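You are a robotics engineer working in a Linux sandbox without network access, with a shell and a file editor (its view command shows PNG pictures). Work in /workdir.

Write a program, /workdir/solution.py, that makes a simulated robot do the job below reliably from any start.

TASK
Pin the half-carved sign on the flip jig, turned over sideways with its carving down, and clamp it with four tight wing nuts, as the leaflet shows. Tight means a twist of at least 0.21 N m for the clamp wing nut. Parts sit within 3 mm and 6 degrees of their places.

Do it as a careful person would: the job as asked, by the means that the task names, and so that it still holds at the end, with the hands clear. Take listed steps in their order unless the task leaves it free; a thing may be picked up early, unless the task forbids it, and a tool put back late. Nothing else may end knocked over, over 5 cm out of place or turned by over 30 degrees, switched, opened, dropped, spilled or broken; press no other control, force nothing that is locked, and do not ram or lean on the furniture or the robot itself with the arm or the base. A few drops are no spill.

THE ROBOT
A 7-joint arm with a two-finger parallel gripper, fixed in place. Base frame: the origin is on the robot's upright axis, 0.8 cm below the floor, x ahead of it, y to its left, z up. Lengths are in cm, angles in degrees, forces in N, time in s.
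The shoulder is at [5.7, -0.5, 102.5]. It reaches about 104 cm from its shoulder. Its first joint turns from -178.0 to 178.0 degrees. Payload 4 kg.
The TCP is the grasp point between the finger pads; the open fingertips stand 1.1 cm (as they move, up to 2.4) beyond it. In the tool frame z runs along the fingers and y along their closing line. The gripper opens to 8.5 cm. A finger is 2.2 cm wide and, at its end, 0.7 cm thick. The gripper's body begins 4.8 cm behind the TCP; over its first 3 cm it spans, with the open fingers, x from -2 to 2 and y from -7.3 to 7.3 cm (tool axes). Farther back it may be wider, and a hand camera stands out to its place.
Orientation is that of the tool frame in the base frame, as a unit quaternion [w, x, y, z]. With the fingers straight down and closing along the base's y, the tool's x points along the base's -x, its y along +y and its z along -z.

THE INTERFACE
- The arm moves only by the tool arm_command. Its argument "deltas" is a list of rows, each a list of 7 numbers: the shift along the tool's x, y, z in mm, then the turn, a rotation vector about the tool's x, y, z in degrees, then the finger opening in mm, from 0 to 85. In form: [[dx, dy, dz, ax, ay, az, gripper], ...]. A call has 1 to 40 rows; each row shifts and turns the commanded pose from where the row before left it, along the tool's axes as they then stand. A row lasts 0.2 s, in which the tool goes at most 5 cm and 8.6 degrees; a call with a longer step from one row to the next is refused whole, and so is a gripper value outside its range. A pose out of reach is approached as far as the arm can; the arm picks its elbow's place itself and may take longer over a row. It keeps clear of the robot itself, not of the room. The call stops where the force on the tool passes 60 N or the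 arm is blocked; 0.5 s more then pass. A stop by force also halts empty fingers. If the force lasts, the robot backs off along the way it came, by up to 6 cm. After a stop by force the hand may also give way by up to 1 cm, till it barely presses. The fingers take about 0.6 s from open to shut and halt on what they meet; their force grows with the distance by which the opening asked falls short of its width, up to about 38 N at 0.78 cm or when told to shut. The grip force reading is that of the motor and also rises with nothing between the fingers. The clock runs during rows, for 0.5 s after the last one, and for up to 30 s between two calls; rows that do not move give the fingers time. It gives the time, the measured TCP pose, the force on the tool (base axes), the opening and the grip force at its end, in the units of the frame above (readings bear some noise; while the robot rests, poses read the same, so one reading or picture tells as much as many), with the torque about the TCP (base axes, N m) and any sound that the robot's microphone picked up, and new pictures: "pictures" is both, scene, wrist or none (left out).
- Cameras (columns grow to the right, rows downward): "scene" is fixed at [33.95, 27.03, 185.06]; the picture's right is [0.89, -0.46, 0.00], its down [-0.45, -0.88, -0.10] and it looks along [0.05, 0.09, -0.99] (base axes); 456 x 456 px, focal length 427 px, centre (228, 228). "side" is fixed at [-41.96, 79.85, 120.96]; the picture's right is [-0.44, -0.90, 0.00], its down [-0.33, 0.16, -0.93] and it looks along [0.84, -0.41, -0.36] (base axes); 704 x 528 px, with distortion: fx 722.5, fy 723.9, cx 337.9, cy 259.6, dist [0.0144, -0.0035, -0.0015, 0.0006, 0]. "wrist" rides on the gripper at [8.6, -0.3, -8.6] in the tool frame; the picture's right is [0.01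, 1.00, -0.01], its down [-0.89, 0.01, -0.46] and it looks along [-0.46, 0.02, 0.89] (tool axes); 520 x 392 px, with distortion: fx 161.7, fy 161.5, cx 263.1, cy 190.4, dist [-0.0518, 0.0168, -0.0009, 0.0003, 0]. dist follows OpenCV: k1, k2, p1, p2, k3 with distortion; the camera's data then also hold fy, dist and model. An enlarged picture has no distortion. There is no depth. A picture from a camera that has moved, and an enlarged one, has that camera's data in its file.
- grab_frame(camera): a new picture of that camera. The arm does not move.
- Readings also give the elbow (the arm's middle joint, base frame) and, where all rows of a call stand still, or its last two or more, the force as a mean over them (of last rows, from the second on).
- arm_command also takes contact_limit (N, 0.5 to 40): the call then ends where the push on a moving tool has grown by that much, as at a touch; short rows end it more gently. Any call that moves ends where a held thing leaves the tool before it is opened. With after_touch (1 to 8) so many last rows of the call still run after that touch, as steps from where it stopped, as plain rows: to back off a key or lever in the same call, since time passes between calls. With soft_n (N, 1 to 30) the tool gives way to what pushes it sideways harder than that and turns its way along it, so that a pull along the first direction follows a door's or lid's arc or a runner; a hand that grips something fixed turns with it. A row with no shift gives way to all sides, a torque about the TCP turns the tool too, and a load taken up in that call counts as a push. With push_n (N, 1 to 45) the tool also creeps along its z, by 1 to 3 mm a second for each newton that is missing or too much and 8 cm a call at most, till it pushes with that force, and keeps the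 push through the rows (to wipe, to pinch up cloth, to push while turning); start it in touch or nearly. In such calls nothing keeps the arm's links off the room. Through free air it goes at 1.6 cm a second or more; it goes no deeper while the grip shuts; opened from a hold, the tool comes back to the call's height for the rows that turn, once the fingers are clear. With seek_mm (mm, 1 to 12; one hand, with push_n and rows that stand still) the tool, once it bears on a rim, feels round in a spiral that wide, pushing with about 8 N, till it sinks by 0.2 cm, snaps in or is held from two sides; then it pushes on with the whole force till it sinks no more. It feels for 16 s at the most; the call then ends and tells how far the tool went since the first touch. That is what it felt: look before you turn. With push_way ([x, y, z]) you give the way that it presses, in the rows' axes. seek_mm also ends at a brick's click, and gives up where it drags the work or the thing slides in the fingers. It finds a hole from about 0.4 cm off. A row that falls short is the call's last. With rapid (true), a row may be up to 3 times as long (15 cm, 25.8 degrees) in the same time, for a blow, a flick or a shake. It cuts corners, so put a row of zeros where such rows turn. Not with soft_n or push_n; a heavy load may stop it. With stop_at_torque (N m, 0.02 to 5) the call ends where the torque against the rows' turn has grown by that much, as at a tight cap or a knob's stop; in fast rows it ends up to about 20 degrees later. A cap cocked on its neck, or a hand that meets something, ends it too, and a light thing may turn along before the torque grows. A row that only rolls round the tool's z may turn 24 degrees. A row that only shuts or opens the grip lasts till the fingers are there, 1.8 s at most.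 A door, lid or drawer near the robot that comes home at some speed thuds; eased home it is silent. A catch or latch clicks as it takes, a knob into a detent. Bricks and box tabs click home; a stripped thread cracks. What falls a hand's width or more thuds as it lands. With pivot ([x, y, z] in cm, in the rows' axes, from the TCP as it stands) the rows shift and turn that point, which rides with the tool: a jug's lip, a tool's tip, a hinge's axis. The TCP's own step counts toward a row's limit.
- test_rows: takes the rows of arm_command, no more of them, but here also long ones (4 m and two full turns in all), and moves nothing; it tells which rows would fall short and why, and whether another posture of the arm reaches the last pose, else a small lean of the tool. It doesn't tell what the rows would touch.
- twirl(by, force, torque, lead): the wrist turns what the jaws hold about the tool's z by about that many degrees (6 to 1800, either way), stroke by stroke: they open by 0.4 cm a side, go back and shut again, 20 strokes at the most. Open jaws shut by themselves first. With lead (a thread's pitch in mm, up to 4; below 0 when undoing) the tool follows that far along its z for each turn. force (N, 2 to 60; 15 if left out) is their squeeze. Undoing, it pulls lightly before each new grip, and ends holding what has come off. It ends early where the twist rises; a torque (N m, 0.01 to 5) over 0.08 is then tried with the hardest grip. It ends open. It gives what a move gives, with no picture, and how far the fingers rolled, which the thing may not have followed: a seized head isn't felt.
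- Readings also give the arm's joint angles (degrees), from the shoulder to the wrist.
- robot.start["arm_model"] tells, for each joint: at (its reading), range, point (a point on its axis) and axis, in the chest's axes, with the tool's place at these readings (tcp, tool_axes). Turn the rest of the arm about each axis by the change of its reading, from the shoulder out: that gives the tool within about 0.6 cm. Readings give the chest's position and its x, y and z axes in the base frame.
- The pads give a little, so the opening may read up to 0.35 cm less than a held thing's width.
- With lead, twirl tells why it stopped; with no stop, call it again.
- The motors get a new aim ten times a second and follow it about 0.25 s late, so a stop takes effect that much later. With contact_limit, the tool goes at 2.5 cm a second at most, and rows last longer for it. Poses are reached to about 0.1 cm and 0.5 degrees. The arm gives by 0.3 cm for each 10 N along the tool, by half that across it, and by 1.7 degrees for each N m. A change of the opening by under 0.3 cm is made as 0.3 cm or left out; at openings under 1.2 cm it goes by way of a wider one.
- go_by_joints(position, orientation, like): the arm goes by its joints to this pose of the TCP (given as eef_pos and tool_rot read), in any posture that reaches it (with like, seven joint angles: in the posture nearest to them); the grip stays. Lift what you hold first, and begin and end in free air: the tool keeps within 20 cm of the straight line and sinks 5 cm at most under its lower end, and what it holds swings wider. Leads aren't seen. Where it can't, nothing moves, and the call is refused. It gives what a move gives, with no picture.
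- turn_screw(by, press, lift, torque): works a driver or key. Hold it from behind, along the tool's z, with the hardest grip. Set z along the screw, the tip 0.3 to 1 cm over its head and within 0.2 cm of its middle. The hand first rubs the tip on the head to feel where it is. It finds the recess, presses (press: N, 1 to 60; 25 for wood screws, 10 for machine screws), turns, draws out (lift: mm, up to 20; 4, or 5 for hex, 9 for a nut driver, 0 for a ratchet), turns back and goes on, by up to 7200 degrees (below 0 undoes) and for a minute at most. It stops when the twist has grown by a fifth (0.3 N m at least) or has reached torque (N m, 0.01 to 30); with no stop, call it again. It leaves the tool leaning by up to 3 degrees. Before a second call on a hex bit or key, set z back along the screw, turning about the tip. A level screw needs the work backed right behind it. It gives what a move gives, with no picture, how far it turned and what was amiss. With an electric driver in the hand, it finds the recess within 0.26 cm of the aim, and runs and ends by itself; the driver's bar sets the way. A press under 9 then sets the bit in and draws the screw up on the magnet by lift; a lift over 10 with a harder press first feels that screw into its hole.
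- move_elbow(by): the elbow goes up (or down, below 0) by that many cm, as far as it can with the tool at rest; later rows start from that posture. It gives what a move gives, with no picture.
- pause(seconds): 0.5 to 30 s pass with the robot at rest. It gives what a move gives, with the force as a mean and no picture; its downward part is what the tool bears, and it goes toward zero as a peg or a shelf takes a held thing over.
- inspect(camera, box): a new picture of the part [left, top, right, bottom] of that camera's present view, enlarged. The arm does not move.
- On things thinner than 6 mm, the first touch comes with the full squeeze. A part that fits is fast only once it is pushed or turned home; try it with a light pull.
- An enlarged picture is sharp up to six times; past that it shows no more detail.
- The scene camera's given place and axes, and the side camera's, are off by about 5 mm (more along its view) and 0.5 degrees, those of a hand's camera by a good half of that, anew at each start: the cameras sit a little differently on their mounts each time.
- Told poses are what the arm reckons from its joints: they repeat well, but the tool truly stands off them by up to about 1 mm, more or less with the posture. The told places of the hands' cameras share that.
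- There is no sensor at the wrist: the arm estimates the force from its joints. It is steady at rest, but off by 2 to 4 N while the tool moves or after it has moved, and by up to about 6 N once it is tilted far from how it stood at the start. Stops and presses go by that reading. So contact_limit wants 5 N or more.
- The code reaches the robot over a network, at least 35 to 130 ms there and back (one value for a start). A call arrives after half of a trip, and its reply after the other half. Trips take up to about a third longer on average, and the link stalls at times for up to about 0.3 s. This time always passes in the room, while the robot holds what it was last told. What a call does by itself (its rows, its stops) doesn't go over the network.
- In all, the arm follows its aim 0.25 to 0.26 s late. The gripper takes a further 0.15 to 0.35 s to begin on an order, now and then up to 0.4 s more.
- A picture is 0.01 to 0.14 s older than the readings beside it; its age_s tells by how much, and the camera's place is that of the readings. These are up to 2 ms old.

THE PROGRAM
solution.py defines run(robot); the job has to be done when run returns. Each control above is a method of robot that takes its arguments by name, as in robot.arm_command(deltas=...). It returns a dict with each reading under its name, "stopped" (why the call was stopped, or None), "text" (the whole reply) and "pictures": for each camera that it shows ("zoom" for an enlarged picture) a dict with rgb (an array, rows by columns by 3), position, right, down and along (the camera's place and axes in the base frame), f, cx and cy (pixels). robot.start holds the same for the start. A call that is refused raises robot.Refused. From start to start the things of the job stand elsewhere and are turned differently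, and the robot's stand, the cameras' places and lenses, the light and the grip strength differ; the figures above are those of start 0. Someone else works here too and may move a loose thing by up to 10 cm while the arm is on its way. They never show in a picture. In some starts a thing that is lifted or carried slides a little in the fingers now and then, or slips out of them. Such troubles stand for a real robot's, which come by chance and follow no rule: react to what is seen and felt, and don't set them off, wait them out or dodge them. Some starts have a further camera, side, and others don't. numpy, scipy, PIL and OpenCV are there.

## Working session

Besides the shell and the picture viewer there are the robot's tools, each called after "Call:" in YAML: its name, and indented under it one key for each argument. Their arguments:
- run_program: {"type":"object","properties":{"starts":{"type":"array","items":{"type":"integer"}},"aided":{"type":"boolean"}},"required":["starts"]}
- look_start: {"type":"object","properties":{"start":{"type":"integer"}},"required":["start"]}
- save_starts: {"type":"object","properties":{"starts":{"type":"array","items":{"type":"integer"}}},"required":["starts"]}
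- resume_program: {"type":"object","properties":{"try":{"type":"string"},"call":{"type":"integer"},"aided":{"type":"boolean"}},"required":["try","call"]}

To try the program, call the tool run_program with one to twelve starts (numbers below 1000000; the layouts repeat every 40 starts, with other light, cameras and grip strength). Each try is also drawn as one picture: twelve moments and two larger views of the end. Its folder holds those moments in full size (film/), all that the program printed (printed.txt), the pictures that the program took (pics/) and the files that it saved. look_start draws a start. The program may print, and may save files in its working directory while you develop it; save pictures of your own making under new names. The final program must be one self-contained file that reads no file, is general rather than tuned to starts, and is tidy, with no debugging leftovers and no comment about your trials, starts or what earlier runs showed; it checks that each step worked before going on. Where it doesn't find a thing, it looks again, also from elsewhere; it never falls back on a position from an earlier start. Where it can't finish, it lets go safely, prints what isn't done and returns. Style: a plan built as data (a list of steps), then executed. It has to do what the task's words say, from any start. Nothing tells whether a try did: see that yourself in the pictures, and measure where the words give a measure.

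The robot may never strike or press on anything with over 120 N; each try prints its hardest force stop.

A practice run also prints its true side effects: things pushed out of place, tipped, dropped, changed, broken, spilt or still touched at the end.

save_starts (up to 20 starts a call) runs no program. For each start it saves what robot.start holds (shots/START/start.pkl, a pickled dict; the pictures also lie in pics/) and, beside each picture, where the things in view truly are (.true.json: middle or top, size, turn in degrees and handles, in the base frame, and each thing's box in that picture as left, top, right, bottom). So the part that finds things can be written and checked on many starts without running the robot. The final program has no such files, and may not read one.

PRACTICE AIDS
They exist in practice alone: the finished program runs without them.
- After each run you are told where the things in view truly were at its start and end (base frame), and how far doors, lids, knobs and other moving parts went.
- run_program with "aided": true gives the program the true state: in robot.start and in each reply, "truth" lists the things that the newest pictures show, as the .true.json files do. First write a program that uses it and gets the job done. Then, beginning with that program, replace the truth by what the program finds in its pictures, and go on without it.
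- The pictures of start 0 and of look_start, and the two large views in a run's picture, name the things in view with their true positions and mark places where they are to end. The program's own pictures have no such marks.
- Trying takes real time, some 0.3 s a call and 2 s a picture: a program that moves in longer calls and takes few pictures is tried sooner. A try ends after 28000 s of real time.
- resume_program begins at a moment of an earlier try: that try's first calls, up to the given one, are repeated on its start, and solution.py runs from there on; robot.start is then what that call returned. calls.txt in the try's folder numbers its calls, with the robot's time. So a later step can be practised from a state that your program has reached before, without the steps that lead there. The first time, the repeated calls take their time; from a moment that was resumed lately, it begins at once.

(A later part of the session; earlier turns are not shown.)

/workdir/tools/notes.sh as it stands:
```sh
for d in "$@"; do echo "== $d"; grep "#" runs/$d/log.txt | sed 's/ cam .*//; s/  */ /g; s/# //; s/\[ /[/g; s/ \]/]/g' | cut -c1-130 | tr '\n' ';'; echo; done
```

```bash
cd /workdir && bash tools/notes.sh 024_start19; grep -i "sound\|crack" runs/024_start19/log.txt | cut -c1-250 | head -4; grep -A1 "'push_n': 6" runs/024_start19/log.txt | grep -v "^--" | sed "s/'push_way[^}]*//; s/'pivot[^}]*//; s/  */ /g" | cut -c1-140 | head -12
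```

```text
== 024_start19
[8] CHECK nut sc=0.76 tilt=1.3/0 ERR [0.01 0.01 -0.05] -179;[20] whole 0.75 0.26 [-0.04 0.05 -0.05];[28] started [-0.04 0.1 -0.03];[35] whole 0.73 0.24 [-0.04 0.05 -0.03];[39] started [-0.04 0.15 -0.3];[72] tq 0.13;[73] tq 0.19;[74] tq 0.72;[74] tight 9 0.07;[80] whole 0.71 0.72 [-0.01 0.02 -0.04];[80] clamp 0.88 [0.04 -0.11 0.03] [-0.56 -0.04 -0.07];[80] STATE screw down nut 2;[87] CHECK nut sc=0.71 tilt=1.1/0 ERR [0.11 0.01 -0.01] 179;[100] whole 0.79 0.18 [0.02 -0.01 -0.02];[107] started [-0.06 -0.06 0.03];[115] whole 0.8 0.13 [-0.01 -0.01 -0.01];[119] started [-0.01 -0.12 0.02];[127] whole 0.74 0.16 [-0. -0.01 -0.02];[131] started [0.08 -0.15 -0.01];[137] TROUBLE a nut doesn't take its thread;[137] STATE trouble;[165] CHECK nut sc=0.78 tilt=1.1/0 ERR [0.02 -0.03 -0.02] -180;[178] whole 0.76 0.44 [-0.01 0.01 0.01];[183] started [0.03 -0.03 0.];[190] whole 0.77 0.43 [-0.01 0. 0.];[194] started [0.07 -0.05 -0.];[201] whole 0.79 0.42 [-0.02 0.01 0.01];[205] started [0.05 -0.05 -0.08];[241] tq 0.02;[242] tq 0.32;[243] tq 0.51;[244] tq 0.65;[244] tight 10 0.06;[250] whole 0.69 0.22 [0. 0.03 0.03];[250] clamp 0.88 [0.02 -0. -0.03] [0.25 -0.01 -0.7];[250] STATE screw down nut 3;[257] CHECK nut sc=0.76 tilt=1.5/0 ERR [0.01 -0.03 -0.] 180;[270] whole 0.74 0.56 [-0.01 -0. -0.02];[274] started [0.32 0. 0.14];[281] whole 0.71 0.53 [-0.01 0.01 -0.01];[285] started [0.33 -0.37 0.03];[292] whole 0.68 0.53 [-0.01 -0.01 -0.01];[296] started [0.45 -0.32 -0.01];[301] TROUBLE a nut doesn't take its thread;[301] STATE trouble;[328] CHECK nut sc=0.74 tilt=0.8/0 ERR [0.06 -0.03 -0.01] -180;[341] whole 0.67 0.56 [-0.01 0.02 0.02];[345] started [-0.05 0.07 0.02];[352] whole 0.57 0.55 [-0.01 0.04 0.08];[359] started [0.29 0.03 -0.07];[410] TROUBLE a nut doesn't get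 tight;[410] STATE trouble;[471] TROUBLE a part is not where it was seen;[471] STATE trouble;[535] CHECK nut sc=0.81 tilt=1.1/0 ERR [0.01 0.02 -0.08] -0;[535] TROUBLE there is no room to grasp a part;[535] STATE trouble;[599] CHECK nut sc=0.82 tilt=1.3/0 ERR [-0.01 0.01 -0.08] 0;[599] TROUBLE there is no room to grasp a part;[599] STATE trouble;[603] TRUE sign [0. 0. 0.52] 180 180 ;[603] TRUE pin [-0.03 -6.62 0.52] -115 1 ;[603] TRUE pin [0.03 6.62 0.52] -14 0 ;[603] TRUE clamp [-3.77 -10.11 0.9] 180 0 ;[603] TRUE clamp [-3.74 10.1 0.9] -1 0 ;[603] TRUE clamp [3.82 -9.9 0.9] 180 0 ;[603] TRUE clamp [3.84 10.04 0.9] 0 0 ;[603] TRUE nut [3.84 10.04 2.54] 57 0 ;[603] TRUE nut [-3.77 -9.97 2.54] -44 0 ;[603] TRUE nut [-3.75 9.97 2.54] -24 0 ;[603] TRUE nut [0.82 -9.52 0.61] -35 0 ;
[27] . arm 8 {'push_n': 6, } t=635.6/29 [39.5, 50.36, 84.71] F [-0.3, -1.6, 6.0] M [-0.19, 0.07, 0.12] w 3.01 q [35, 54, -41, 70, 32, 62, 76
[28] . arm 24 {'push_n': 5, } t=642.4/43 [39.44, 50.49, 84.76] F [0.2, 0.8, 4.9] M [0.05, 0.2, 0.06] w 3.01 q [63, 48, 18, 73, -21, 59, -129
[38] . arm 8 {'push_n': 6, } t=658.4/61 [39.47, 50.43, 84.72] F [1.2, -1.4, 5.9] M [-0.04, 0.17, 0.04] w 3.01 q [37, 53, -36, 71, 28, 61, 79
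[39] . arm 24 {'push_n': 5, } t=665.8/77 [39.39, 50.55, 84.51] F [-4.4, -1.2, 5.5] M [0.11, -1.15, 0.07] w 3.01 q [66, 48, 23, 74, -24, 57, 
[106] . arm 8 {'push_n': 6, } t=804.4/230 [25.26, 35.69, 84.85] F [-2.1, -1.0, 6.2] M [-0.06, -0.06, 0.03] w 3.01 q [55, 30, -3, 108, -6, 45
[107] . arm 24 {'push_n': 5, } t=811.2/244 [25.36, 35.63, 84.85] F [-4.0, 0.2, 3.4] M [-0.2, -0.18, 0.03] w 3.01 q [92, 39, 54, 109, -43, 59
[118] . arm 8 {'push_n': 6, } t=833.5/269 [25.26, 35.68, 84.85] F [0.0, -0.3, 5.0] M [-0.02, 0.04, 0.03] w 3.01 q [55, 30, -2, 108, -7, 45, 
[119] . arm 24 {'push_n': 5, } t=840.3/285 [25.31, 35.59, 84.85] F [-0.3, 1.2, 3.8] M [0.0, 0.23, 0.11] w 3.01 q [93, 39, 55, 110, -43, 58, 
[130] . arm 8 {'push_n': 6, } t=862.5/310 [25.31, 35.64, 84.84] F [-0.6, -1.9, 7.4] M [-0.17, -0.1, 0.02] w 3.01 q [54, 30, -4, 108, -6, 44,
[131] . arm 24 {'push_n': 5, } t=869.3/325 [25.38, 35.52, 84.83] F [-1.7, 0.3, 6.5] M [0.03, 0.02, 0.11] w 3.01 q [92, 38, 53, 110, -42, 58,
[182] . arm 8 {'push_n': 6, } t=949.0/400 [25.36, 35.65, 84.79] F [0.0, -1.0, 6.6] M [-0.14, 0.09, -0.01] w 3.01 q [22, 44, -56, 106, 36, 55
[183] . arm 24 {'push_n': 5, } t=956.5/417 [25.39, 35.66, 84.81] F [-2.5, -0.3, 6.3] M [0.06, -0.17, 0.03] w 3.01 q [65, 31, 12, 107, -15, 4
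```

```bash
cd /workdir && wc -l src/*.py exp/devbase.py tools/* && cat src/00_head.py src/10_geometry.py src/20_models.py
```

```text
    22 src/00_head.py
   212 src/10_geometry.py
    96 src/20_models.py
   241 src/30_vision.py
   227 src/40_arm.py
   294 src/50_bench.py
   311 src/60_parts.py
    56 src/65_pins.py
   300 src/70_sign.py
    72 src/75_clamps.py
    90 src/80_nuts.py
    60 src/90_plan.py
    81 exp/devbase.py
     1 tools/calls.sh
     8 tools/ed.py
    97 tools/lab.py
    16 tools/mont.py
     1 tools/notes.sh
    24 tools/pic.py
    22 tools/rec.py
    10 tools/show.py
    16 tools/truth.py
    17 tools/tune.py
  2274 total
"""Pin a half-carved sign on its flip jig, carving down, and clamp it with four wing nuts.

Every thing of the job has a small solid model. Things are found, and each step is checked, by
fitting the edges of these models to the pictures; the same models keep the hand clear of the
things. Lengths are in cm, angles in degrees, and a pose is a 4 x 4 matrix in the base frame.
"""
from collections import namedtuple
from copy import copy
from functools import lru_cache
from itertools import islice, product

import cv2
import numpy as np
from scipy.linalg import block_diag
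from scipy.spatial import ConvexHull
from scipy.spatial.transform import Rotation


class Trouble(Exception):
    """A step did not come out as it should."""


# ---------------------------------------------------------------- geometry

X, Y, Z = np.eye(3)
norm = np.linalg.norm
inv = np.linalg.inv


def unit(v):
    return v / (norm(v, axis=-1, keepdims=True) + 1e-12)


def wrap(angle, period=360):
    return (angle + period / 2) % period - period / 2


def heading(v):
    return np.degrees(np.arctan2(v[1], v[0]))


def toward(angle):
    return np.array([np.cos(np.radians(angle)), np.sin(np.radians(angle)), 0.0])


def angle_between(a, b):
    return np.degrees(np.arctan2(norm(np.cross(a, b)), a @ b))


def frame(rotation, origin):
    pose = np.eye(4)
    pose[:3, :3], pose[:3, 3] = rotation, origin
    return pose


def shift(v):
    return frame(np.eye(3), v)


def turn(axis, angle, about=(0, 0, 0)):
    rotation = cv2.Rodrigues(unit(np.asarray(axis, float)) * np.radians(angle))[0]
    return frame(rotation, about - rotation @ about)


def swing(a, b, about=(0, 0, 0)):
    """The shortest turn that takes direction a to direction b."""
    return turn(np.cross(a, b), angle_between(a, b), about)


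def turn_vector(a, b):
    """The turn from pose a to pose b in the axes of a, in degrees."""
    return Rotation.from_matrix(a[:3, :3].T @ b[:3, :3]).as_rotvec(degrees=True)


def between(a, b, share):
    """The pose that lies this share of the way from pose a to pose b."""
    spin = turn_vector(a, b)
    return shift(share * (b[:3, 3] - a[:3, 3])) @ a @ turn(spin, share * norm(spin))


def apply(pose, points):
    return np.asarray(points) @ pose[:3, :3].T + pose[:3, 3]


def standing(origin, yaw):
    return shift(origin) @ turn(Z, yaw)


def box(xs, ys, zs):
    return np.array(list(product(xs, ys, zs)), float)


def both(half):
    return -half, half


def arc(radius, centre, start=0, stop=360, steps=24):
    return np.array([centre + radius * toward(a) for a in np.linspace(start, stop, steps + 1)])


def lathe(profile, x=0.0, y=0.0, steps=24):
    """The corners of a round solid with this profile of (radius, height) pairs."""
    return np.vstack([arc(r, (x, y, z), steps=steps)[:-1] for r, z in profile])


def closed(points):
    return np.vstack([points, points[:1]])


def spaced(a, b, step):
    """Evenly spaced points on the line from a to b."""
    count = max(1, round(norm(b - a) / step))
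    return a + np.outer((np.arange(count) + 0.5) / count, b - a)


class Shape:
    """Convex solids, and lines drawn on their faces as (points, face normal)."""

    def __init__(self, solids, lines=(), step=0.3):
        hulls = [ConvexHull(solid) for solid in solids]
        self.solids = [hull.points[hull.vertices] for hull in hulls]
        self.planes = [np.unique(hull.equations.round(6), axis=0) for hull in hulls]
        self.corners = np.vstack(self.solids)
        self.middle = (self.corners.min(0) + self.corners.max(0)) / 2
        self.radius = norm(self.corners - self.middle, axis=1).max()
        rows = []
        for k, hull in enumerate(hulls):
            normals = hull.equations[:, :3]
            own = np.vstack([
                self.edge(*hull.points[np.intersect1d(hull.simplices[i], hull.simplices[j])],
                          normals[i], normals[j], step)
                for i, near in enumerate(hull.neighbors) for j in near
                if i < j and normals[i] @ normals[j] < 0.9999])
            rows.append(own[self.distance(own[:, :3], skip=k) > 0.005])
        for points, normal in lines:
            rows += [self.edge(a, b, normal, normal, step) for a, b in zip(points, points[1:])]
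        self.points, self.tangents, self.left, self.right, share = np.split(np.vstack(rows), [3, 6, 9, 12], 1)
        self.share = share[:, 0]
        flatness = np.sum(self.left * self.right, axis=1)
        self.drawn = flatness > 0.9999
        self.sharp = self.drawn | (flatness < 0.7)

    @staticmethod
    def edge(a, b, left, right, step):
        """Samples of an edge: point, tangent, the normals on its two sides, share of the length."""
        points = spaced(a, b, step)
        rest = np.r_[unit(b - a), left, right, np.sqrt(norm(b - a) / len(points) / step)]
        return np.hstack([points, np.tile(rest, (len(points), 1))])

    def distance(self, points, skip=None):
        nearest = np.full(len(points), np.inf)
        for k, planes in enumerate(self.planes):
            if k != skip:
                nearest = np.minimum(nearest, (points @ planes[:, :3].T + planes[:, 3]).max(axis=1))
        return nearest

    def hides(self, points, eye):
        """Which of the points lie behind a solid, as seen from the eye."""
        hidden = np.zeros(len(points), bool)
        for planes in self.planes:
            outside = points @ planes[:, :3].T + planes[:, 3] + 0.01
            rate = planes[:, :3] @ eye + planes[:, 3] + 0.01 - outside + 1e-12
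            crossing = -outside / rate
            enter = np.where(rate < 0, crossing, 0).max(axis=1, initial=0)
            hidden |= enter < np.where(rate > 0, crossing, 1).min(axis=1, initial=1)
        return hidden

    def seen_from(self, eye):
        """The numbers of the edge samples that show from the eye."""
        sight = eye - self.points
        left, right = np.sum(sight * self.left, axis=1) > 0, np.sum(sight * self.right, axis=1) > 0
        facing = np.flatnonzero((left ^ right) | (left & self.sharp))
        return facing[~self.hides(self.points[facing], eye)]


class Thing:
    """A shape at a pose and a scale, with a score of how well the pictures bear that out."""

    def __init__(self, shape, pose, scale=1.0):
        self.shape, self.pose, self.scale, self.score = shape, pose, scale, 0.0

    def at(self, pose):
        return Thing(self.shape, pose, self.scale)

    @property
    def origin(self):
        return self.pose[:3, 3]

    @property
    def middle(self):
        return self.to_base(self.shape.middle)

    @property
    def corners(self):
        return self.to_base(self.shape.corners)

    @property
    def radius(self):
        return self.shape.radius * self.scale

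    @property
    def tilt(self):
        return angle_between(self.pose[:3, 2], Z)

    def to_base(self, points):
        return apply(self.pose, np.asarray(points) * self.scale)

    def to_own(self, points):
        return (points - self.origin) @ self.pose[:3, :3] / self.scale

    def place(self, point):
        """The pose with this thing's axes at one of its points."""
        return frame(self.pose[:3, :3], self.to_base(point))

    def distance(self, points):
        return self.shape.distance(self.to_own(points)) * self.scale

    def hides(self, points, eye):
        hidden = np.zeros(len(points), bool)
        near = norm(np.cross(unit(points - eye), self.middle - eye), axis=1) < self.radius
        if near.any():
            hidden[near] = self.shape.hides(self.to_own(points[near]), self.to_own(eye))
        return hidden

    def seen_from(self, eye, screens=()):
        chosen = self.shape.seen_from(self.to_own(eye))
        for screen in screens:
            chosen = chosen[~screen.hides(self.to_base(self.shape.points[chosen]), eye)]
        return chosen

    def edges(self, chosen):
        return self.to_base(self.shape.points[chosen]), self.shape.tangents[chosen] @ self.pose[:3, :3].T


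# ---------------------------------------------------------------- models, at scale 1

JIG_HEIGHT, RISER_HEIGHT, RISER_HALF_WIDTH = 5.66, 3.66, 5.6
STUD_HEIGHT = 2.73
STUDS = [(3.8, 10.0), (-3.8, -10.0), (-3.8, 10.0), (3.8, -10.0)]
HOLES = [(0.0, 6.6), (0.0, -6.6)]
ARROWS = np.array([(x, -10.2, -RISER_HEIGHT) for x in (-8.2, -7.75, 7.75, 8.2)])
SIGN_HALF = np.array([8.0, 7.5, 0.6])
PIN_LENGTH, PIN_DEPTH = 4.0, 1.4
CLAMP_HALF_WIDTH, CLAMP_HALF_LENGTH, CLAMP_STEP, CLAMP_HEIGHT = 1.475, 3.29, 1.24, 1.95
NUT_WING, NUT_HEIGHT = 1.44, 1.28
PITCH = 0.125
BOARD_HEIGHT = 1.7
BOARD_HOLES, BOARD_HOLE_DEPTH = [(4.5, -10.5), (-4.5, -10.5)], 1.2
STAND_HEIGHT = 5.7
PAD_HALF_WIDTH = 1.1

JIG = Shape(
    [box(both(10), both(14), (-JIG_HEIGHT, -RISER_HEIGHT)), box(both(RISER_HALF_WIDTH), both(13.6), (-RISER_HEIGHT, 0))]
    + [lathe([(0.385, 0), (0.385, STUD_HEIGHT - 0.08), (0.315, STUD_HEIGHT)], x, y, 12) for x, y in STUDS],
    [(arc(0.3, (x, y, 0)), Z) for x, y in HOLES], step=0.5)

SIGN = Shape(
    [box(*map(both, SIGN_HALF))],
    [(arc(0.3, (x, y, side * 0.6), steps=16), side * Z) for x, y in HOLES for side in (1, -1)]
    + [(closed(np.vstack([arc(5.62, (0, -0.1, 0.6), 45, 135, 12), box([-6.8], (3.87, -5.45), [0.6]),
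                          box([6.8], (-5.45, 3.87), [0.6])])), Z)]
    + [(np.array([(side * x, y, -0.6) for x, y in ((0, 3), (1.5, 0.35), (0.48, 0.35), (0.48, -3), (0, -3))]), -Z)
       for side in (1, -1)], step=0.3)

PIN = Shape([lathe([(0.225, 0), (0.295, 0.2), (0.295, PIN_LENGTH - 0.2), (0.225, PIN_LENGTH)], steps=16)], step=0.1)

CLAMP = Shape(
    [box(both(CLAMP_HALF_WIDTH), both(CLAMP_HALF_LENGTH), (CLAMP_STEP, CLAMP_HEIGHT)),
     box(both(CLAMP_HALF_WIDTH), (-2.79, 2.46), (0, CLAMP_STEP))],
    [(closed(np.vstack([arc(0.44, (0, 1.69, z), 0, 180, 8), arc(0.44, (0, -1.69, z), 180, 360, 8)])), normal)
     for z, normal in ((CLAMP_HEIGHT, Z), (0, -Z))], step=0.17)

NUT = Shape(
    [lathe([(1.395, 0), (1.395, 0.16), (0.74, 0.4)]), lathe([(0.72, 0.35), (0.57, 1.15)], steps=20)]
    + [[(side * x, y, z) for y in both(0.19) for x, z in
        ((0.5, 0.3), (1.3, 0.15), (NUT_WING, 0.85), (NUT_WING, 1.1), (1.21, 1.25), (0.88, NUT_HEIGHT), (0.5, 1.0))]
       for side in (1, -1)],
    [(arc(0.39, (0, 0, 1.15), steps=16), Z), (arc(0.39, (0, 0, 0), steps=16), -Z)], step=0.14)

BOARD = Shape([box(both(10), both(13.5), (-BOARD_HEIGHT, 0))], step=0.6)

LEAFLET = Shape([[(x, y + back, z) for x in both(21) for y, z in ((0, 0.2), (15.4, 26.5)) for back in (0, 0.1)]], step=1.0)


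def stand_shape(height, width=1.0, length=1.0):
    """The board with the two battens on which the sign lies."""
    solids = [box(both(6.5), both(8.5), (0, 0.31))] + [box(both(4.5), (3.1 * end, 4.9 * end), (0.31, 1)) for end in (1, -1)]
    return Shape([solid * (width, length, height) for solid in solids], step=0.5)


def fingertip(opening):
    """How far the fingertips stand beyond the TCP."""
    return np.sqrt(5.75 ** 2 - (opening / 2 - 0.55) ** 2) - 3.3


def finger_solids(opening):
    """The pad, its backing and the links of each finger, in the tool frame."""
    inner, tip = opening / 2, fingertip(opening)
    knuckle, back = 6.1 + 0.135 * opening, -6.3 - 0.27 * opening
    outline = [(inner, tip - 3.8), (inner + 2.1, tip - 4.3), (inner + 2.5 + 0.06 * opening, tip - 4.8),
               (knuckle, back + 0.3), (knuckle, back - 0.4), (4.2, -9), (0, -9), (0, -4.8)]
    finger = [box(both(PAD_HALF_WIDTH), (inner, inner + 0.7), (tip - 3.75, tip)),
              box(both(0.75), (inner + 0.7, inner + 1.3), (tip - 4.2, tip - 0.55)),
              np.array([(x, y, z) for y, z in outline for x in both(1.45 if y > inner + 2 else 1.95)])]
    return [solid * (1, side, 1) for solid in finger for side in (1, -1)]


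@lru_cache(maxsize=None)
def hand_shape(opening):
    """The gripper with its cameras and the wrist."""
    body = [lathe([(4.0, -9.3), (4.0, -25)], steps=10), lathe([(4.0, -25), (5.6, -29), (5.6, -35)], steps=8),
            box((-4.8, 11.8), both(2.2), (-12.8, -7.8)), box((3, 8.4), both(4.7), (-18, -14))]
    return Shape(finger_solids(opening) + body, step=1.5)


@lru_cache(maxsize=None)
def fingers_shape(opening):
    return Shape(finger_solids(opening), step=1.5)


def pads_shape(opening):
    """The two finger pads in detail, as a mark for the hand camera."""
    tip, inner = fingertip(opening), opening / 2
    corner = arc(0.55, (PAD_HALF_WIDTH - 0.55, tip - 0.55, 0), 0, 90, 5)[:, :2]
    outline = [(side * x, z) for x, z in (*corner, (PAD_HALF_WIDTH, tip - 3.75)) for side in (1, -1)]
    return Shape([[(x, side * y, z) for x, z in outline for y in (inner, inner + 0.65)] for side in (1, -1)],
                 [(box([PAD_HALF_WIDTH], [side * (inner + 0.15)], (tip - 3.75, tip - 0.55)), X) for side in (1, -1)],
                 step=0.15)
```

```bash
cd /workdir && cat src/30_vision.py
```

```text
# ---------------------------------------------------------------- pictures and model fitting

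class Camera:
    """A camera, with the correction of its told pose and the doubt about that pose."""

    def __init__(self, name, picture, doubt):
        self.name, self.lens, self.doubt, self.fix = name, picture, doubt, np.eye(4)

    def window(self, pose, points):
        """The box round these points in the camera's whole picture, shaped like that picture."""
        lens = self.lens
        size = np.array(lens["rgb"].shape[1::-1], float)
        seen = apply(inv(pose @ self.fix), points)
        flat = np.clip(seen[:, :2] / np.maximum(seen[:, 2:], 1), -2, 2)
        square = np.sum(flat ** 2, axis=1, keepdims=True)
        k1, k2 = lens.get("dist", (0, 0))[:2]
        pixels = np.clip(lens["f"] * flat * (1 + k1 * square + k2 * square ** 2) + (lens["cx"], lens["cy"]), 0, size)
        half = size * np.clip((np.ptp(pixels, axis=0) / size).max(), 1 / 6, 0.98) / 2
        middle = np.clip((pixels.min(0) + pixels.max(0)) / 2, half, size - half)
        return [round(float(v)) for v in (*(middle - half), *(middle + half))]


def told_pose(picture):
    axes = np.column_stack([picture["right"], picture["down"], picture["along"]])
    return frame(Rotation.from_matrix(axes).as_matrix(), picture["position"])


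def sample(image, pixels):
    pixels = pixels.astype(np.float32)
    return cv2.remap(image, pixels[..., 0], pixels[..., 1], cv2.INTER_LINEAR, borderMode=cv2.BORDER_REPLICATE)


def edge_strength(slope):
    """How surely a slope of log colour per pixel is an edge, from 0 to 1."""
    return np.clip((slope - 0.008) / 0.03, 0, 1) * (0.7 + 0.3 * np.minimum(slope / 0.2, 1))


class View:
    """A picture without distortion; screens are things that may hide others in it."""

    def __init__(self, camera, picture, screens=()):
        self.camera, self.told, self.screens = camera, told_pose(picture), list(screens)
        self.focal, self.centre = picture["f"], np.array([picture["cx"], picture["cy"]]) - 0.5
        self.tone = cv2.GaussianBlur(np.log(picture["rgb"].astype(np.float32) + 25), (0, 0), 0.8)
        self.size = np.array(self.tone.shape[1::-1])
        light = np.exp(self.tone[::3])
        self.grain = np.median(norm(light[:, 2:] - light[:, :-2], axis=2)) / 2

    @property
    def pose(self):
        return self.told @ self.camera.fix

    @property
    def eye(self):
        return self.pose[:3, 3]

    def project(self, points):
        seen = apply(inv(self.pose), points)
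        return self.focal * seen[..., :2] / np.maximum(seen[..., 2:], 0.5) + self.centre

    def shows(self, points):
        pixels = self.project(points)
        return np.all((pixels > 3) & (pixels < self.size - 4), axis=-1)

    def colours(self, points):
        return sample(self.tone, self.project(points)[None])[0]

    def at_height(self, points, height):
        """Where the lines of sight through these points pass that height."""
        return self.eye + (points - self.eye) * (height - self.eye[2]) / (points[..., 2:] - self.eye[2])

    def visible(self, thing, screened=True):
        chosen = thing.seen_from(self.eye, self.screens if screened else ())
        return chosen[self.shows(thing.edges(chosen)[0])]

    def find_edges(self, points, tangents, reach):
        """For each model edge point: its normal in the picture, and the offset along that normal
        and the strength of the likeliest picture edge within about reach cm of it."""
        pixels = self.project(points)
        along = unit(self.project(points + 0.01 * tangents) - pixels)
        normals = along[:, ::-1] * (1, -1)
        spread = max(1.2, reach * self.focal / np.median(norm(points - self.eye, axis=1)))
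        steps = np.arange(-int(2 * spread) - 3, int(2 * spread) + 4)
        line = pixels[:, None] + steps[:, None] * normals[:, None]
        strips = [sample(self.tone, line + aside * along[:, None]) for aside in (-1.5, 0, 1.5)]
        light = np.exp(sum(strips) / 3)
        rise = norm(light[:, 2:] - light[:, :-2], axis=2) / 2
        slope = (rise - self.grain) / light[:, 1:-1].mean(axis=2) - norm(strips[2] - strips[0], axis=2)[:, 1:-1] / 3
        before, here, after = rise[:, :-2], rise[:, 1:-1], rise[:, 2:]
        strength = edge_strength(slope[:, 1:-1]) * ((here >= before) & (here > after))
        offset = steps[2:-2] + np.clip((after - before) / (2 * (2 * here - before - after) + 1e-6), -0.5, 0.5)
        best = np.arange(len(points)), np.argmax(strength * np.exp(-0.5 * (offset / spread) ** 2), axis=1)
        return normals, offset[best], strength[best], spread

    def support(self, thing, reach=0.04, only=None):
        """The length of the thing's edges that the picture confirms, and the length that should show."""
        share = thing.shape.share * (1 if only is None else only)
        chosen, least = self.visible(thing), share[self.visible(thing, screened=False)].sum() / 2
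        if len(chosen) == 0:
            return 0.0, least
        _, offset, strength, spread = self.find_edges(*thing.edges(chosen), reach)
        return share[chosen] @ (strength * np.exp(-0.5 * (offset / spread) ** 2)), max(share[chosen].sum(), least)


def slack(across=0.0, up=0.0, tilt=0.0, yaw=0.0, size=0.0, axes=np.eye(4)):
    """How far a fit may take a pose: shifts along and turns about these axes, and a change of scale."""
    room = np.diag([*np.broadcast_to(across, 2), up, *np.radians([*np.broadcast_to(tilt, 2), yaw]), size])
    return block_diag(axes[:3, :3], axes[:3, :3], 1) @ room


def nudge(step):
    return frame(cv2.Rodrigues(step[3:6])[0], step[:3])


def adjust(sightings, loose, reach):
    """Fit model edges to pictures. Sightings are (thing, view) pairs; loose gives the slack of
    each thing or camera that may change; reach is how far off the edges may be at first."""
    column = {item: 7 * k for k, item in enumerate(loose)}
    room = block_diag(*loose.values())
    total = np.zeros(len(room))
    for count, width in enumerate([*np.geomspace(reach, 0.03, 7), 0.02, 0.02]):
        if count % 3 == 0:
            visible = [view.visible(thing) for thing, view in sightings]
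        matrix, vector = np.eye(len(room)), -total
        for (thing, view), chosen in zip(sightings, visible):
            if len(chosen) < 4:
                continue
            points, tangents = thing.edges(chosen)
            normals, offset, strength, spread = view.find_edges(points, tangents, width)
            seen = apply(inv(view.pose), points)
            pull = np.column_stack([normals, -np.sum(normals * seen[:, :2], axis=1) / seen[:, 2]])
            pull *= view.focal / seen[:, 2:]
            rows = np.zeros((len(points), len(room)))
            if thing in column:
                push, lever = pull @ view.pose[:3, :3].T, points - thing.origin
                rows[:, column[thing]:][:, :7] = np.column_stack([push, np.cross(lever, push), np.sum(lever * push, 1)])
            if view.camera in column:
                rows[:, column[view.camera]:][:, :6] = -np.column_stack([pull, np.cross(seen, pull)])
            rows = rows @ room
            weight = strength / (1 + (1.5 * offset / spread) ** 2) ** 2 * min(1.0, 150 / len(points))
            matrix = matrix + rows.T @ (rows * weight[:, None])
            vector = vector + rows.T @ (weight * offset)
        change = np.linalg.solve(matrix, vector)
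        total = total + change
        for item, k in column.items():
            step = (room @ change)[k:k + 7]
            if isinstance(item, Camera):
                item.fix = item.fix @ nudge(step)
            else:
                item.pose = shift(item.origin) @ nudge(step) @ shift(-item.origin) @ item.pose
                item.scale *= 1 + step[6]


def rate(thing, views, only=None):
    """The share of the thing's visible edges, or of only some of them, that the views confirm."""
    found, expected = np.sum([view.support(thing, only=only) for view in views], axis=0)
    return found / (expected + 3)


def fit(thing, views, room, reach):
    """A copy of the thing, fitted to the views and rated."""
    fitted = thing.at(thing.pose)
    adjust([(fitted, view) for view in views], {fitted: room}, reach)
    fitted.score = rate(fitted, views)
    return fitted


def best_of(things):
    return max(things, key=lambda thing: thing.score)


def fit_around(thing, views, room, span):
    """Like fit, for a thing that may be up to span from its place."""
    offsets = [0 * Z] + [0.65 * span * toward(angle) for angle in range(0, 360, 60)]
    best = best_of(fit(thing.at(shift(offset) @ thing.pose), views, room, 0.45 * span) for offset in offsets)
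    return best_of([best, fit_around(best, views, room, span / 2)]) if span > 0.7 else best


class Chart:
    """A view redrawn on a level plane, for searching it for a thing's outline."""

    DIRECTIONS = 12

    def __init__(self, view, middle, half, cell):
        self.view, self.middle, self.cell, self.count = view, middle, cell, int(half / cell)
        steps = np.arange(-self.count, self.count + 1) * cell
        self.points = middle + steps[None, :, None] * X + steps[:, None, None] * Y
        blur = 0.35 * cell * view.focal / norm(middle - view.eye)
        self.tone = sample(cv2.GaussianBlur(view.tone, (0, 0), blur), view.project(self.points))
        self.shown = view.shows(self.points)
        gx, gy = (cv2.Sobel(self.tone, -1, *order, scale=1 / 8) for order in ((1, 0), (0, 1)))
        across = [norm(gx * way[1] - gy * way[0], axis=2).astype(np.float32)
                  for way in map(toward, np.arange(self.DIRECTIONS) * 180 / self.DIRECTIONS)]
        self.layers = []
        for k, slope in enumerate(across):
            clean = edge_strength((slope - 2.5 * across[k - self.DIRECTIONS // 2]) / 2) * self.shown
            self.layers.append(cv2.GaussianBlur(clean, (0, 0), 0.7))

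    def flatten(self, points):
        """Chart cells (column, row) at which these points show."""
        return (self.view.at_height(points, self.middle[2]) - self.middle)[:, :2] / self.cell + self.count

    def clear_of(self, things):
        """The cells that show something other than these things."""
        clear = self.shown.astype(np.uint8)
        for thing in things:
            outline = cv2.convexHull(self.flatten(thing.corners).round().astype(np.int32))
            cv2.polylines(cv2.fillConvexPoly(clear, outline, 0), [outline], True, 0, 2)
        return clear.astype(bool)

    def peaks(self, values, blur, apart, floor=0.0):
        """The places where the values peak, highest first."""
        values = cv2.GaussianBlur(values.astype(np.float32), (0, 0), blur / self.cell)
        while values.max() > floor:
            u, v = cv2.minMaxLoc(values)[3]
            cv2.circle(values, (u, v), round(apart / self.cell), 0, -1)
            yield self.points[v, u]

    def slide(self, thing, span):
        """A copy of the thing, slid level by up to span to where its outline matches best."""
        chosen = thing.seen_from(self.view.eye)
        lengths = np.cumsum(thing.shape.share[chosen] ** 2)
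        points, tangents = thing.edges(chosen[np.searchsorted(lengths, np.linspace(0, lengths[-1], 110)[:-1])])
        cells = self.flatten(points)
        layers = np.round(heading((self.flatten(points + 0.01 * tangents) - cells).T) * self.DIRECTIONS / 180)
        reach = int(span / self.cell)
        total = np.zeros((2 * reach + 1,) * 2, np.float32)
        for (u, v), k in zip(np.round(cells).astype(int), layers.astype(int) % self.DIRECTIONS):
            if reach <= min(u, v) and max(u, v) <= 2 * self.count - reach:
                total += self.layers[k][v - reach:v + reach + 1, u - reach:u + reach + 1]
        _, peak, _, (u, v) = cv2.minMaxLoc(total)
        height = (self.view.eye[2] - points[:, 2].mean()) / (self.view.eye[2] - self.middle[2])
        found = thing.at(shift(np.array([u - reach, v - reach, 0]) * self.cell * height) @ thing.pose)
        found.score = peak / len(cells)
        return found

    def search(self, guesses, span, keep):
        """The best matches among the guesses, each slid to its best place."""
        return sorted((self.slide(guess, span) for guess in guesses), key=lambda thing: -thing.score)[:keep]
```

```bash
cd /workdir && cat src/40_arm.py
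```

```text
# ---------------------------------------------------------------- the arm

class Arm:
    """Moves the tool and takes pictures.

    Pose, joints and opening are the latest readings; aim is where the motors are taken to pull the tool.
    """

    MAST_ANGLE = 112  # beyond this angle of its first joint the arm would meet the camera mast

    def __init__(self, robot):
        self.robot = robot
        self.read(robot.start)
        self.aim, self.asked_opening = self.pose, min(self.opening, 8.5)
        model = robot.start["arm_model"]
        points, axes = np.array([*model["point"], model["tcp"]]), np.array(model["axis"])
        self.shoulder = robot.start["chest position"] + np.array([*points[0, :2], points[1, 2]])
        self.foot = self.shoulder[2] - 28.5
        self.upper, self.fore, self.hand = (abs((points[k + 1] - points[k - 1]) @ axes[k]) for k in (2, 4, 6))
        self.limits = np.array(model["range"])
        self.limits[0, 1] = self.MAST_ANGLE
        self.stretch = self.upper + self.fore - 0.6
        pictures = robot.start["pictures"]
        self.scene = Camera("scene", pictures["scene"], slack(0.6, 1.2, 0.6, 0.6))
        self.wrist = Camera("wrist", pictures["wrist"], slack(0.4, 0.6, 0.4, 0.4))
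        self.mount = inv(self.pose) @ told_pose(pictures["wrist"])

    def read(self, reply):
        w, x, y, z = reply["tool_rot"]
        self.pose = frame(Rotation.from_quat([x, y, z, w]).as_matrix(), reply["eef_pos"])
        self.joints, self.opening = np.array(reply["joint angles"]), reply["width"]
        self.force, self.torque = np.array(reply.get("mean force", reply["ft_force"])), np.array(reply["ft_torque"])
        return reply["stopped"]

    def look(self, camera, points, margin=0.0, screens=()):
        """An enlarged picture of the space round these points."""
        on_hand = camera is self.wrist
        pose = self.pose @ self.mount if on_hand else told_pose(camera.lens)
        points = np.reshape(points, (-1, 1, 3)) + box(both(margin), both(margin), [0]) @ pose[:3, :3].T
        reply = self.robot.inspect(camera=camera.name, box=camera.window(pose, points.reshape(-1, 3)))
        hand = Thing((fingers_shape if on_hand else hand_shape)(round(self.opening, 1)), self.pose)
        return View(camera, reply["pictures"]["zoom"], [hand, *screens])

    def to_wrist(self, pose):
        """The line from the shoulder to the wrist with the tool at this pose."""
        return pose[:3, 3] - self.hand * pose[:3, 2] - self.shoulder

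    def posture(self, pose):
        """Joint angles that reach the pose with the elbow high, and how awkward they are; or None."""
        line = self.to_wrist(pose)
        length = norm(line)
        if length > self.stretch + 0.01 or norm(line[:2]) < 20:
            return None
        side = unit(np.cross(Z, line))
        along = (self.upper ** 2 - self.fore ** 2 + length ** 2) / (2 * length)
        out = np.sqrt(self.upper ** 2 - along ** 2) * np.cross(unit(line), side)
        for swivel in (0, 15, -15, 30, -30, 45, -45, 60, -60):
            elbow = along * unit(line) + apply(turn(line, swivel), out)
            upper, fore = unit(elbow), unit(line - elbow)
            hinge = unit(np.cross(upper, fore))
            first = min(self.ball_angles(np.column_stack([np.cross(hinge, upper), hinge, upper])),
                        key=lambda q: abs(q[2]))
            forearm = np.column_stack([np.cross(hinge, fore), hinge, fore])
            last = self.ball_angles(forearm.T @ pose[:3, :3] * (-1, -1, 1))[0]
            joints = np.array([*first, angle_between(upper, fore), *last]) * (1, 1, -1, 1, -1, 1, -1)
            room = np.minimum(joints - self.limits[:, 0], self.limits[:, 1] - joints).min()
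            if room > 3 and joints[5] > 12 and elbow[2] > -8:
                cramped = max(0, 20 - room) + max(0, 25 - joints[5])
                return joints, abs(swivel) / 20 + cramped / 10 + (joints[6] / 130) ** 2
        return None

    @staticmethod
    def ball_angles(r):
        """Both sets of turns about z, y and z that make up a rotation."""
        a, b, c = heading(r[:2, 2]), angle_between(r[:, 2], Z), heading((-r[2, 0], r[2, 1]))
        return [(a, b, c), (wrap(a + 180), -b, wrap(c + 180))]

    def leaned(self, pose, about, spare=0.0):
        """The pose, leaned about a point as little as brings it within reach."""
        axis = np.cross(about - self.shoulder, Z)
        for angle in np.arange(0, 60, 0.5):
            leaned = turn(axis, angle, about) @ pose
            if norm(self.to_wrist(leaned)) <= self.stretch - spare:
                break
        return leaned

    def drawn_in(self, pose):
        """The pose, shifted level toward the robot if it is out of reach."""
        line = self.to_wrist(pose)
        excess = norm(line[:2]) - np.sqrt(self.stretch ** 2 - line[2] ** 2)
        return shift(-max(excess, 0) * unit(line * (1, 1, 0))) @ pose

    def raised(self, pose, height):
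        return self.drawn_in(shift(Z * max(0, height - pose[2, 3])) @ pose)

    def command(self, rows, **options):
        """Run rows of six numbers, or of seven with the opening in cm; tell why they stopped."""
        for first in range(0, len(rows), 40):
            deltas = []
            for row in rows[first:first + 40]:
                self.asked_opening = row[6] if len(row) > 6 else self.asked_opening
                self.aim = self.aim @ shift(row[:3]) @ turn(row[3:6], norm(row[3:6]))
                deltas.append((np.array([*row[:6], self.asked_opening]) * (10, 10, 10, 1, 1, 1, 10)).tolist())
            stopped = self.read(self.robot.arm_command(deltas=deltas, **options))
            self.aim = between(self.aim, self.pose, 0.35 if self.is_at(self.aim) and not stopped else 1)
            if stopped:
                return stopped
        return None

    def step(self, goal, stride=3.0, turning=7.0, via=(), **options):
        """Go straight toward a pose, by at most stride cm and turning degrees a row."""
        rows = []
        for start, end in zip([self.aim, *via], [*via, goal]):
            way, spin = end[:3, 3] - start[:3, 3], turn_vector(start, end)
            count = int(max(norm(way) / stride, norm(spin) / turning)) + 1
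            rows += [[*(way @ (start @ turn(spin, norm(spin) * k / count))[:3, :3] / count), *(spin / count)]
                     for k in range(count)]
        return self.command(rows, **options)

    def miss(self, goal):
        return norm(goal[:3, 3] - self.pose[:3, 3])

    def is_at(self, goal):
        return self.miss(goal) < 0.25 and norm(turn_vector(self.pose, goal)) < 1.2

    def move(self, goal, stride=3.0, turning=7.0, via=()):
        """Go straight to a pose through free air."""
        for path in (via, (), ()):
            stopped = self.step(goal, stride, turning, path)
            if stopped:
                raise Trouble(f"the arm was stopped ({stopped})")
            if self.is_at(goal):
                return
        raise Trouble("the arm fell short of a pose")

    def settle(self, goal, marks):
        """Creep to a pose until these points of the tool frame are closely where that pose puts them."""
        for tolerance in np.linspace(0.05, 0.1, 10):
            self.step(goal, 0.5, 3.0)
            if norm((apply(goal, marks) - apply(self.pose, marks)) * (1, 1, 0.5), axis=1).max() < tolerance:
                return

    def feel(self, goal, limit=7, stride=0.4):
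        """Go straight to a pose, but stop at a touch; tell whether there was one."""
        return bool(self.step(goal, stride, 2.0, contact_limit=limit))

    def reach(self, goal, stride=0.4):
        """Feel the way to a pose; tell whether the tool got there."""
        return any(not self.feel(goal, limit, stride) or self.miss(goal) < 0.25 for limit in (7, 5))

    def giving_way(self, down=0.0):
        """A row that goes down by some cm and eases what pushes the tool aside."""
        aside = self.force * (1, 1, 0)
        return [*(0.03 * max(0, norm(aside) - 3) * unit(aside) - down * Z) @ self.pose[:3, :3], 0, 0, 0]

    def press(self, force, seek=0):
        """Push straight down; on a rim, feel round for the hole within seek mm."""
        rows = [self.giving_way()] * int(self.force[2] > 8 and not seek) + [[0] * 6] * 8
        self.command(rows, push_n=force, push_way=(-self.pose[2, :3]).tolist(), **({"seek_mm": seek} if seek else {}))

    def press_down_to(self, height):
        """Push ever harder until the tool has sunk to a height, then ease off; tell how far it falls short."""
        for force in (10, 20, 30, 38, 45):
            self.press(force)
            if self.pose[2, 3] < height:
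                break
        for _ in range(12):
            if self.pose[2, 3] > height and 30 < self.force[2] < 52:
                self.command([self.giving_way(0.2)] + [[0] * 6] * 3)
        for force in (22, 6):
            if self.force[2] > force + 6:
                self.press(force)
        return self.pose[2, 3] - height

    def grip(self, opening, rows=1):
        """Bring the fingers to an opening, over so many rows."""
        openings = np.linspace(self.opening, opening, rows + 1)[1:].clip(0, 8.5)
        self.command([[0] * 6 + [width] for width in openings] + [[0] * 6])

    def rise(self, height):
        if self.pose[2, 3] < height - 0.5:
            self.step(self.raised(self.aim, height))

    def can_slide_to(self, goal, most_roll=120):
        """Whether a straight move gets to a pose in its good posture."""
        found = self.posture(goal)
        if found is None:
            return False
        change = np.abs(found[0] - self.joints)
        sweep = abs(wrap(heading(self.to_wrist(goal)) - heading(self.to_wrist(self.pose))))
        return self.joints[5] > 10 and sweep < 60 and change[2] < 55 and change[4] < 80 and change[6] < most_roll

    def swing_to(self, goal, splits=2):
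        """Go to a pose in free air, in a good posture."""
        found = self.posture(goal)
        if found is None or self.can_slide_to(goal, 90):
            return self.move(goal)
        if self.can_slide_to(goal, 360):
            self.step(self.aim @ turn(Z, (self.joints[6] - found[0][6]) / 2), turning=8.5)
            return self.move(goal)
        x, y, z, w = map(float, Rotation.from_matrix(goal[:3, :3]).as_quat())
        self.rise(goal[2, 3] + 5)
        try:
            self.read(self.robot.go_by_joints(position=self.raised(goal, goal[2, 3] + 5)[:3, 3].tolist(),
                                              orientation=[w, x, y, z], like=found[0].tolist()))
            self.aim = self.pose
        except self.robot.Refused:
            if splits:
                sweep = wrap(heading(self.to_wrist(goal)) - heading(self.to_wrist(self.pose)))
                halfway = turn(Z, sweep / 2, self.shoulder) @ between(self.pose, turn(Z, -sweep, self.shoulder) @ goal, 0.5)
                self.swing_to(self.drawn_in(halfway), splits - 1)
                self.swing_to(goal, splits - 1)
        self.move(goal)

    def travel(self, goal, height):
        """Go to a pose by way of a safe height."""
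        self.rise(height)
        self.swing_to(self.raised(goal, height))
        if not self.is_at(goal):
            self.move(goal)


def hand_down(origin, camera_side):
    """The tool pose with the fingers straight down and the hand camera toward this heading."""
    return standing(origin, camera_side) @ turn(X, 180)
```

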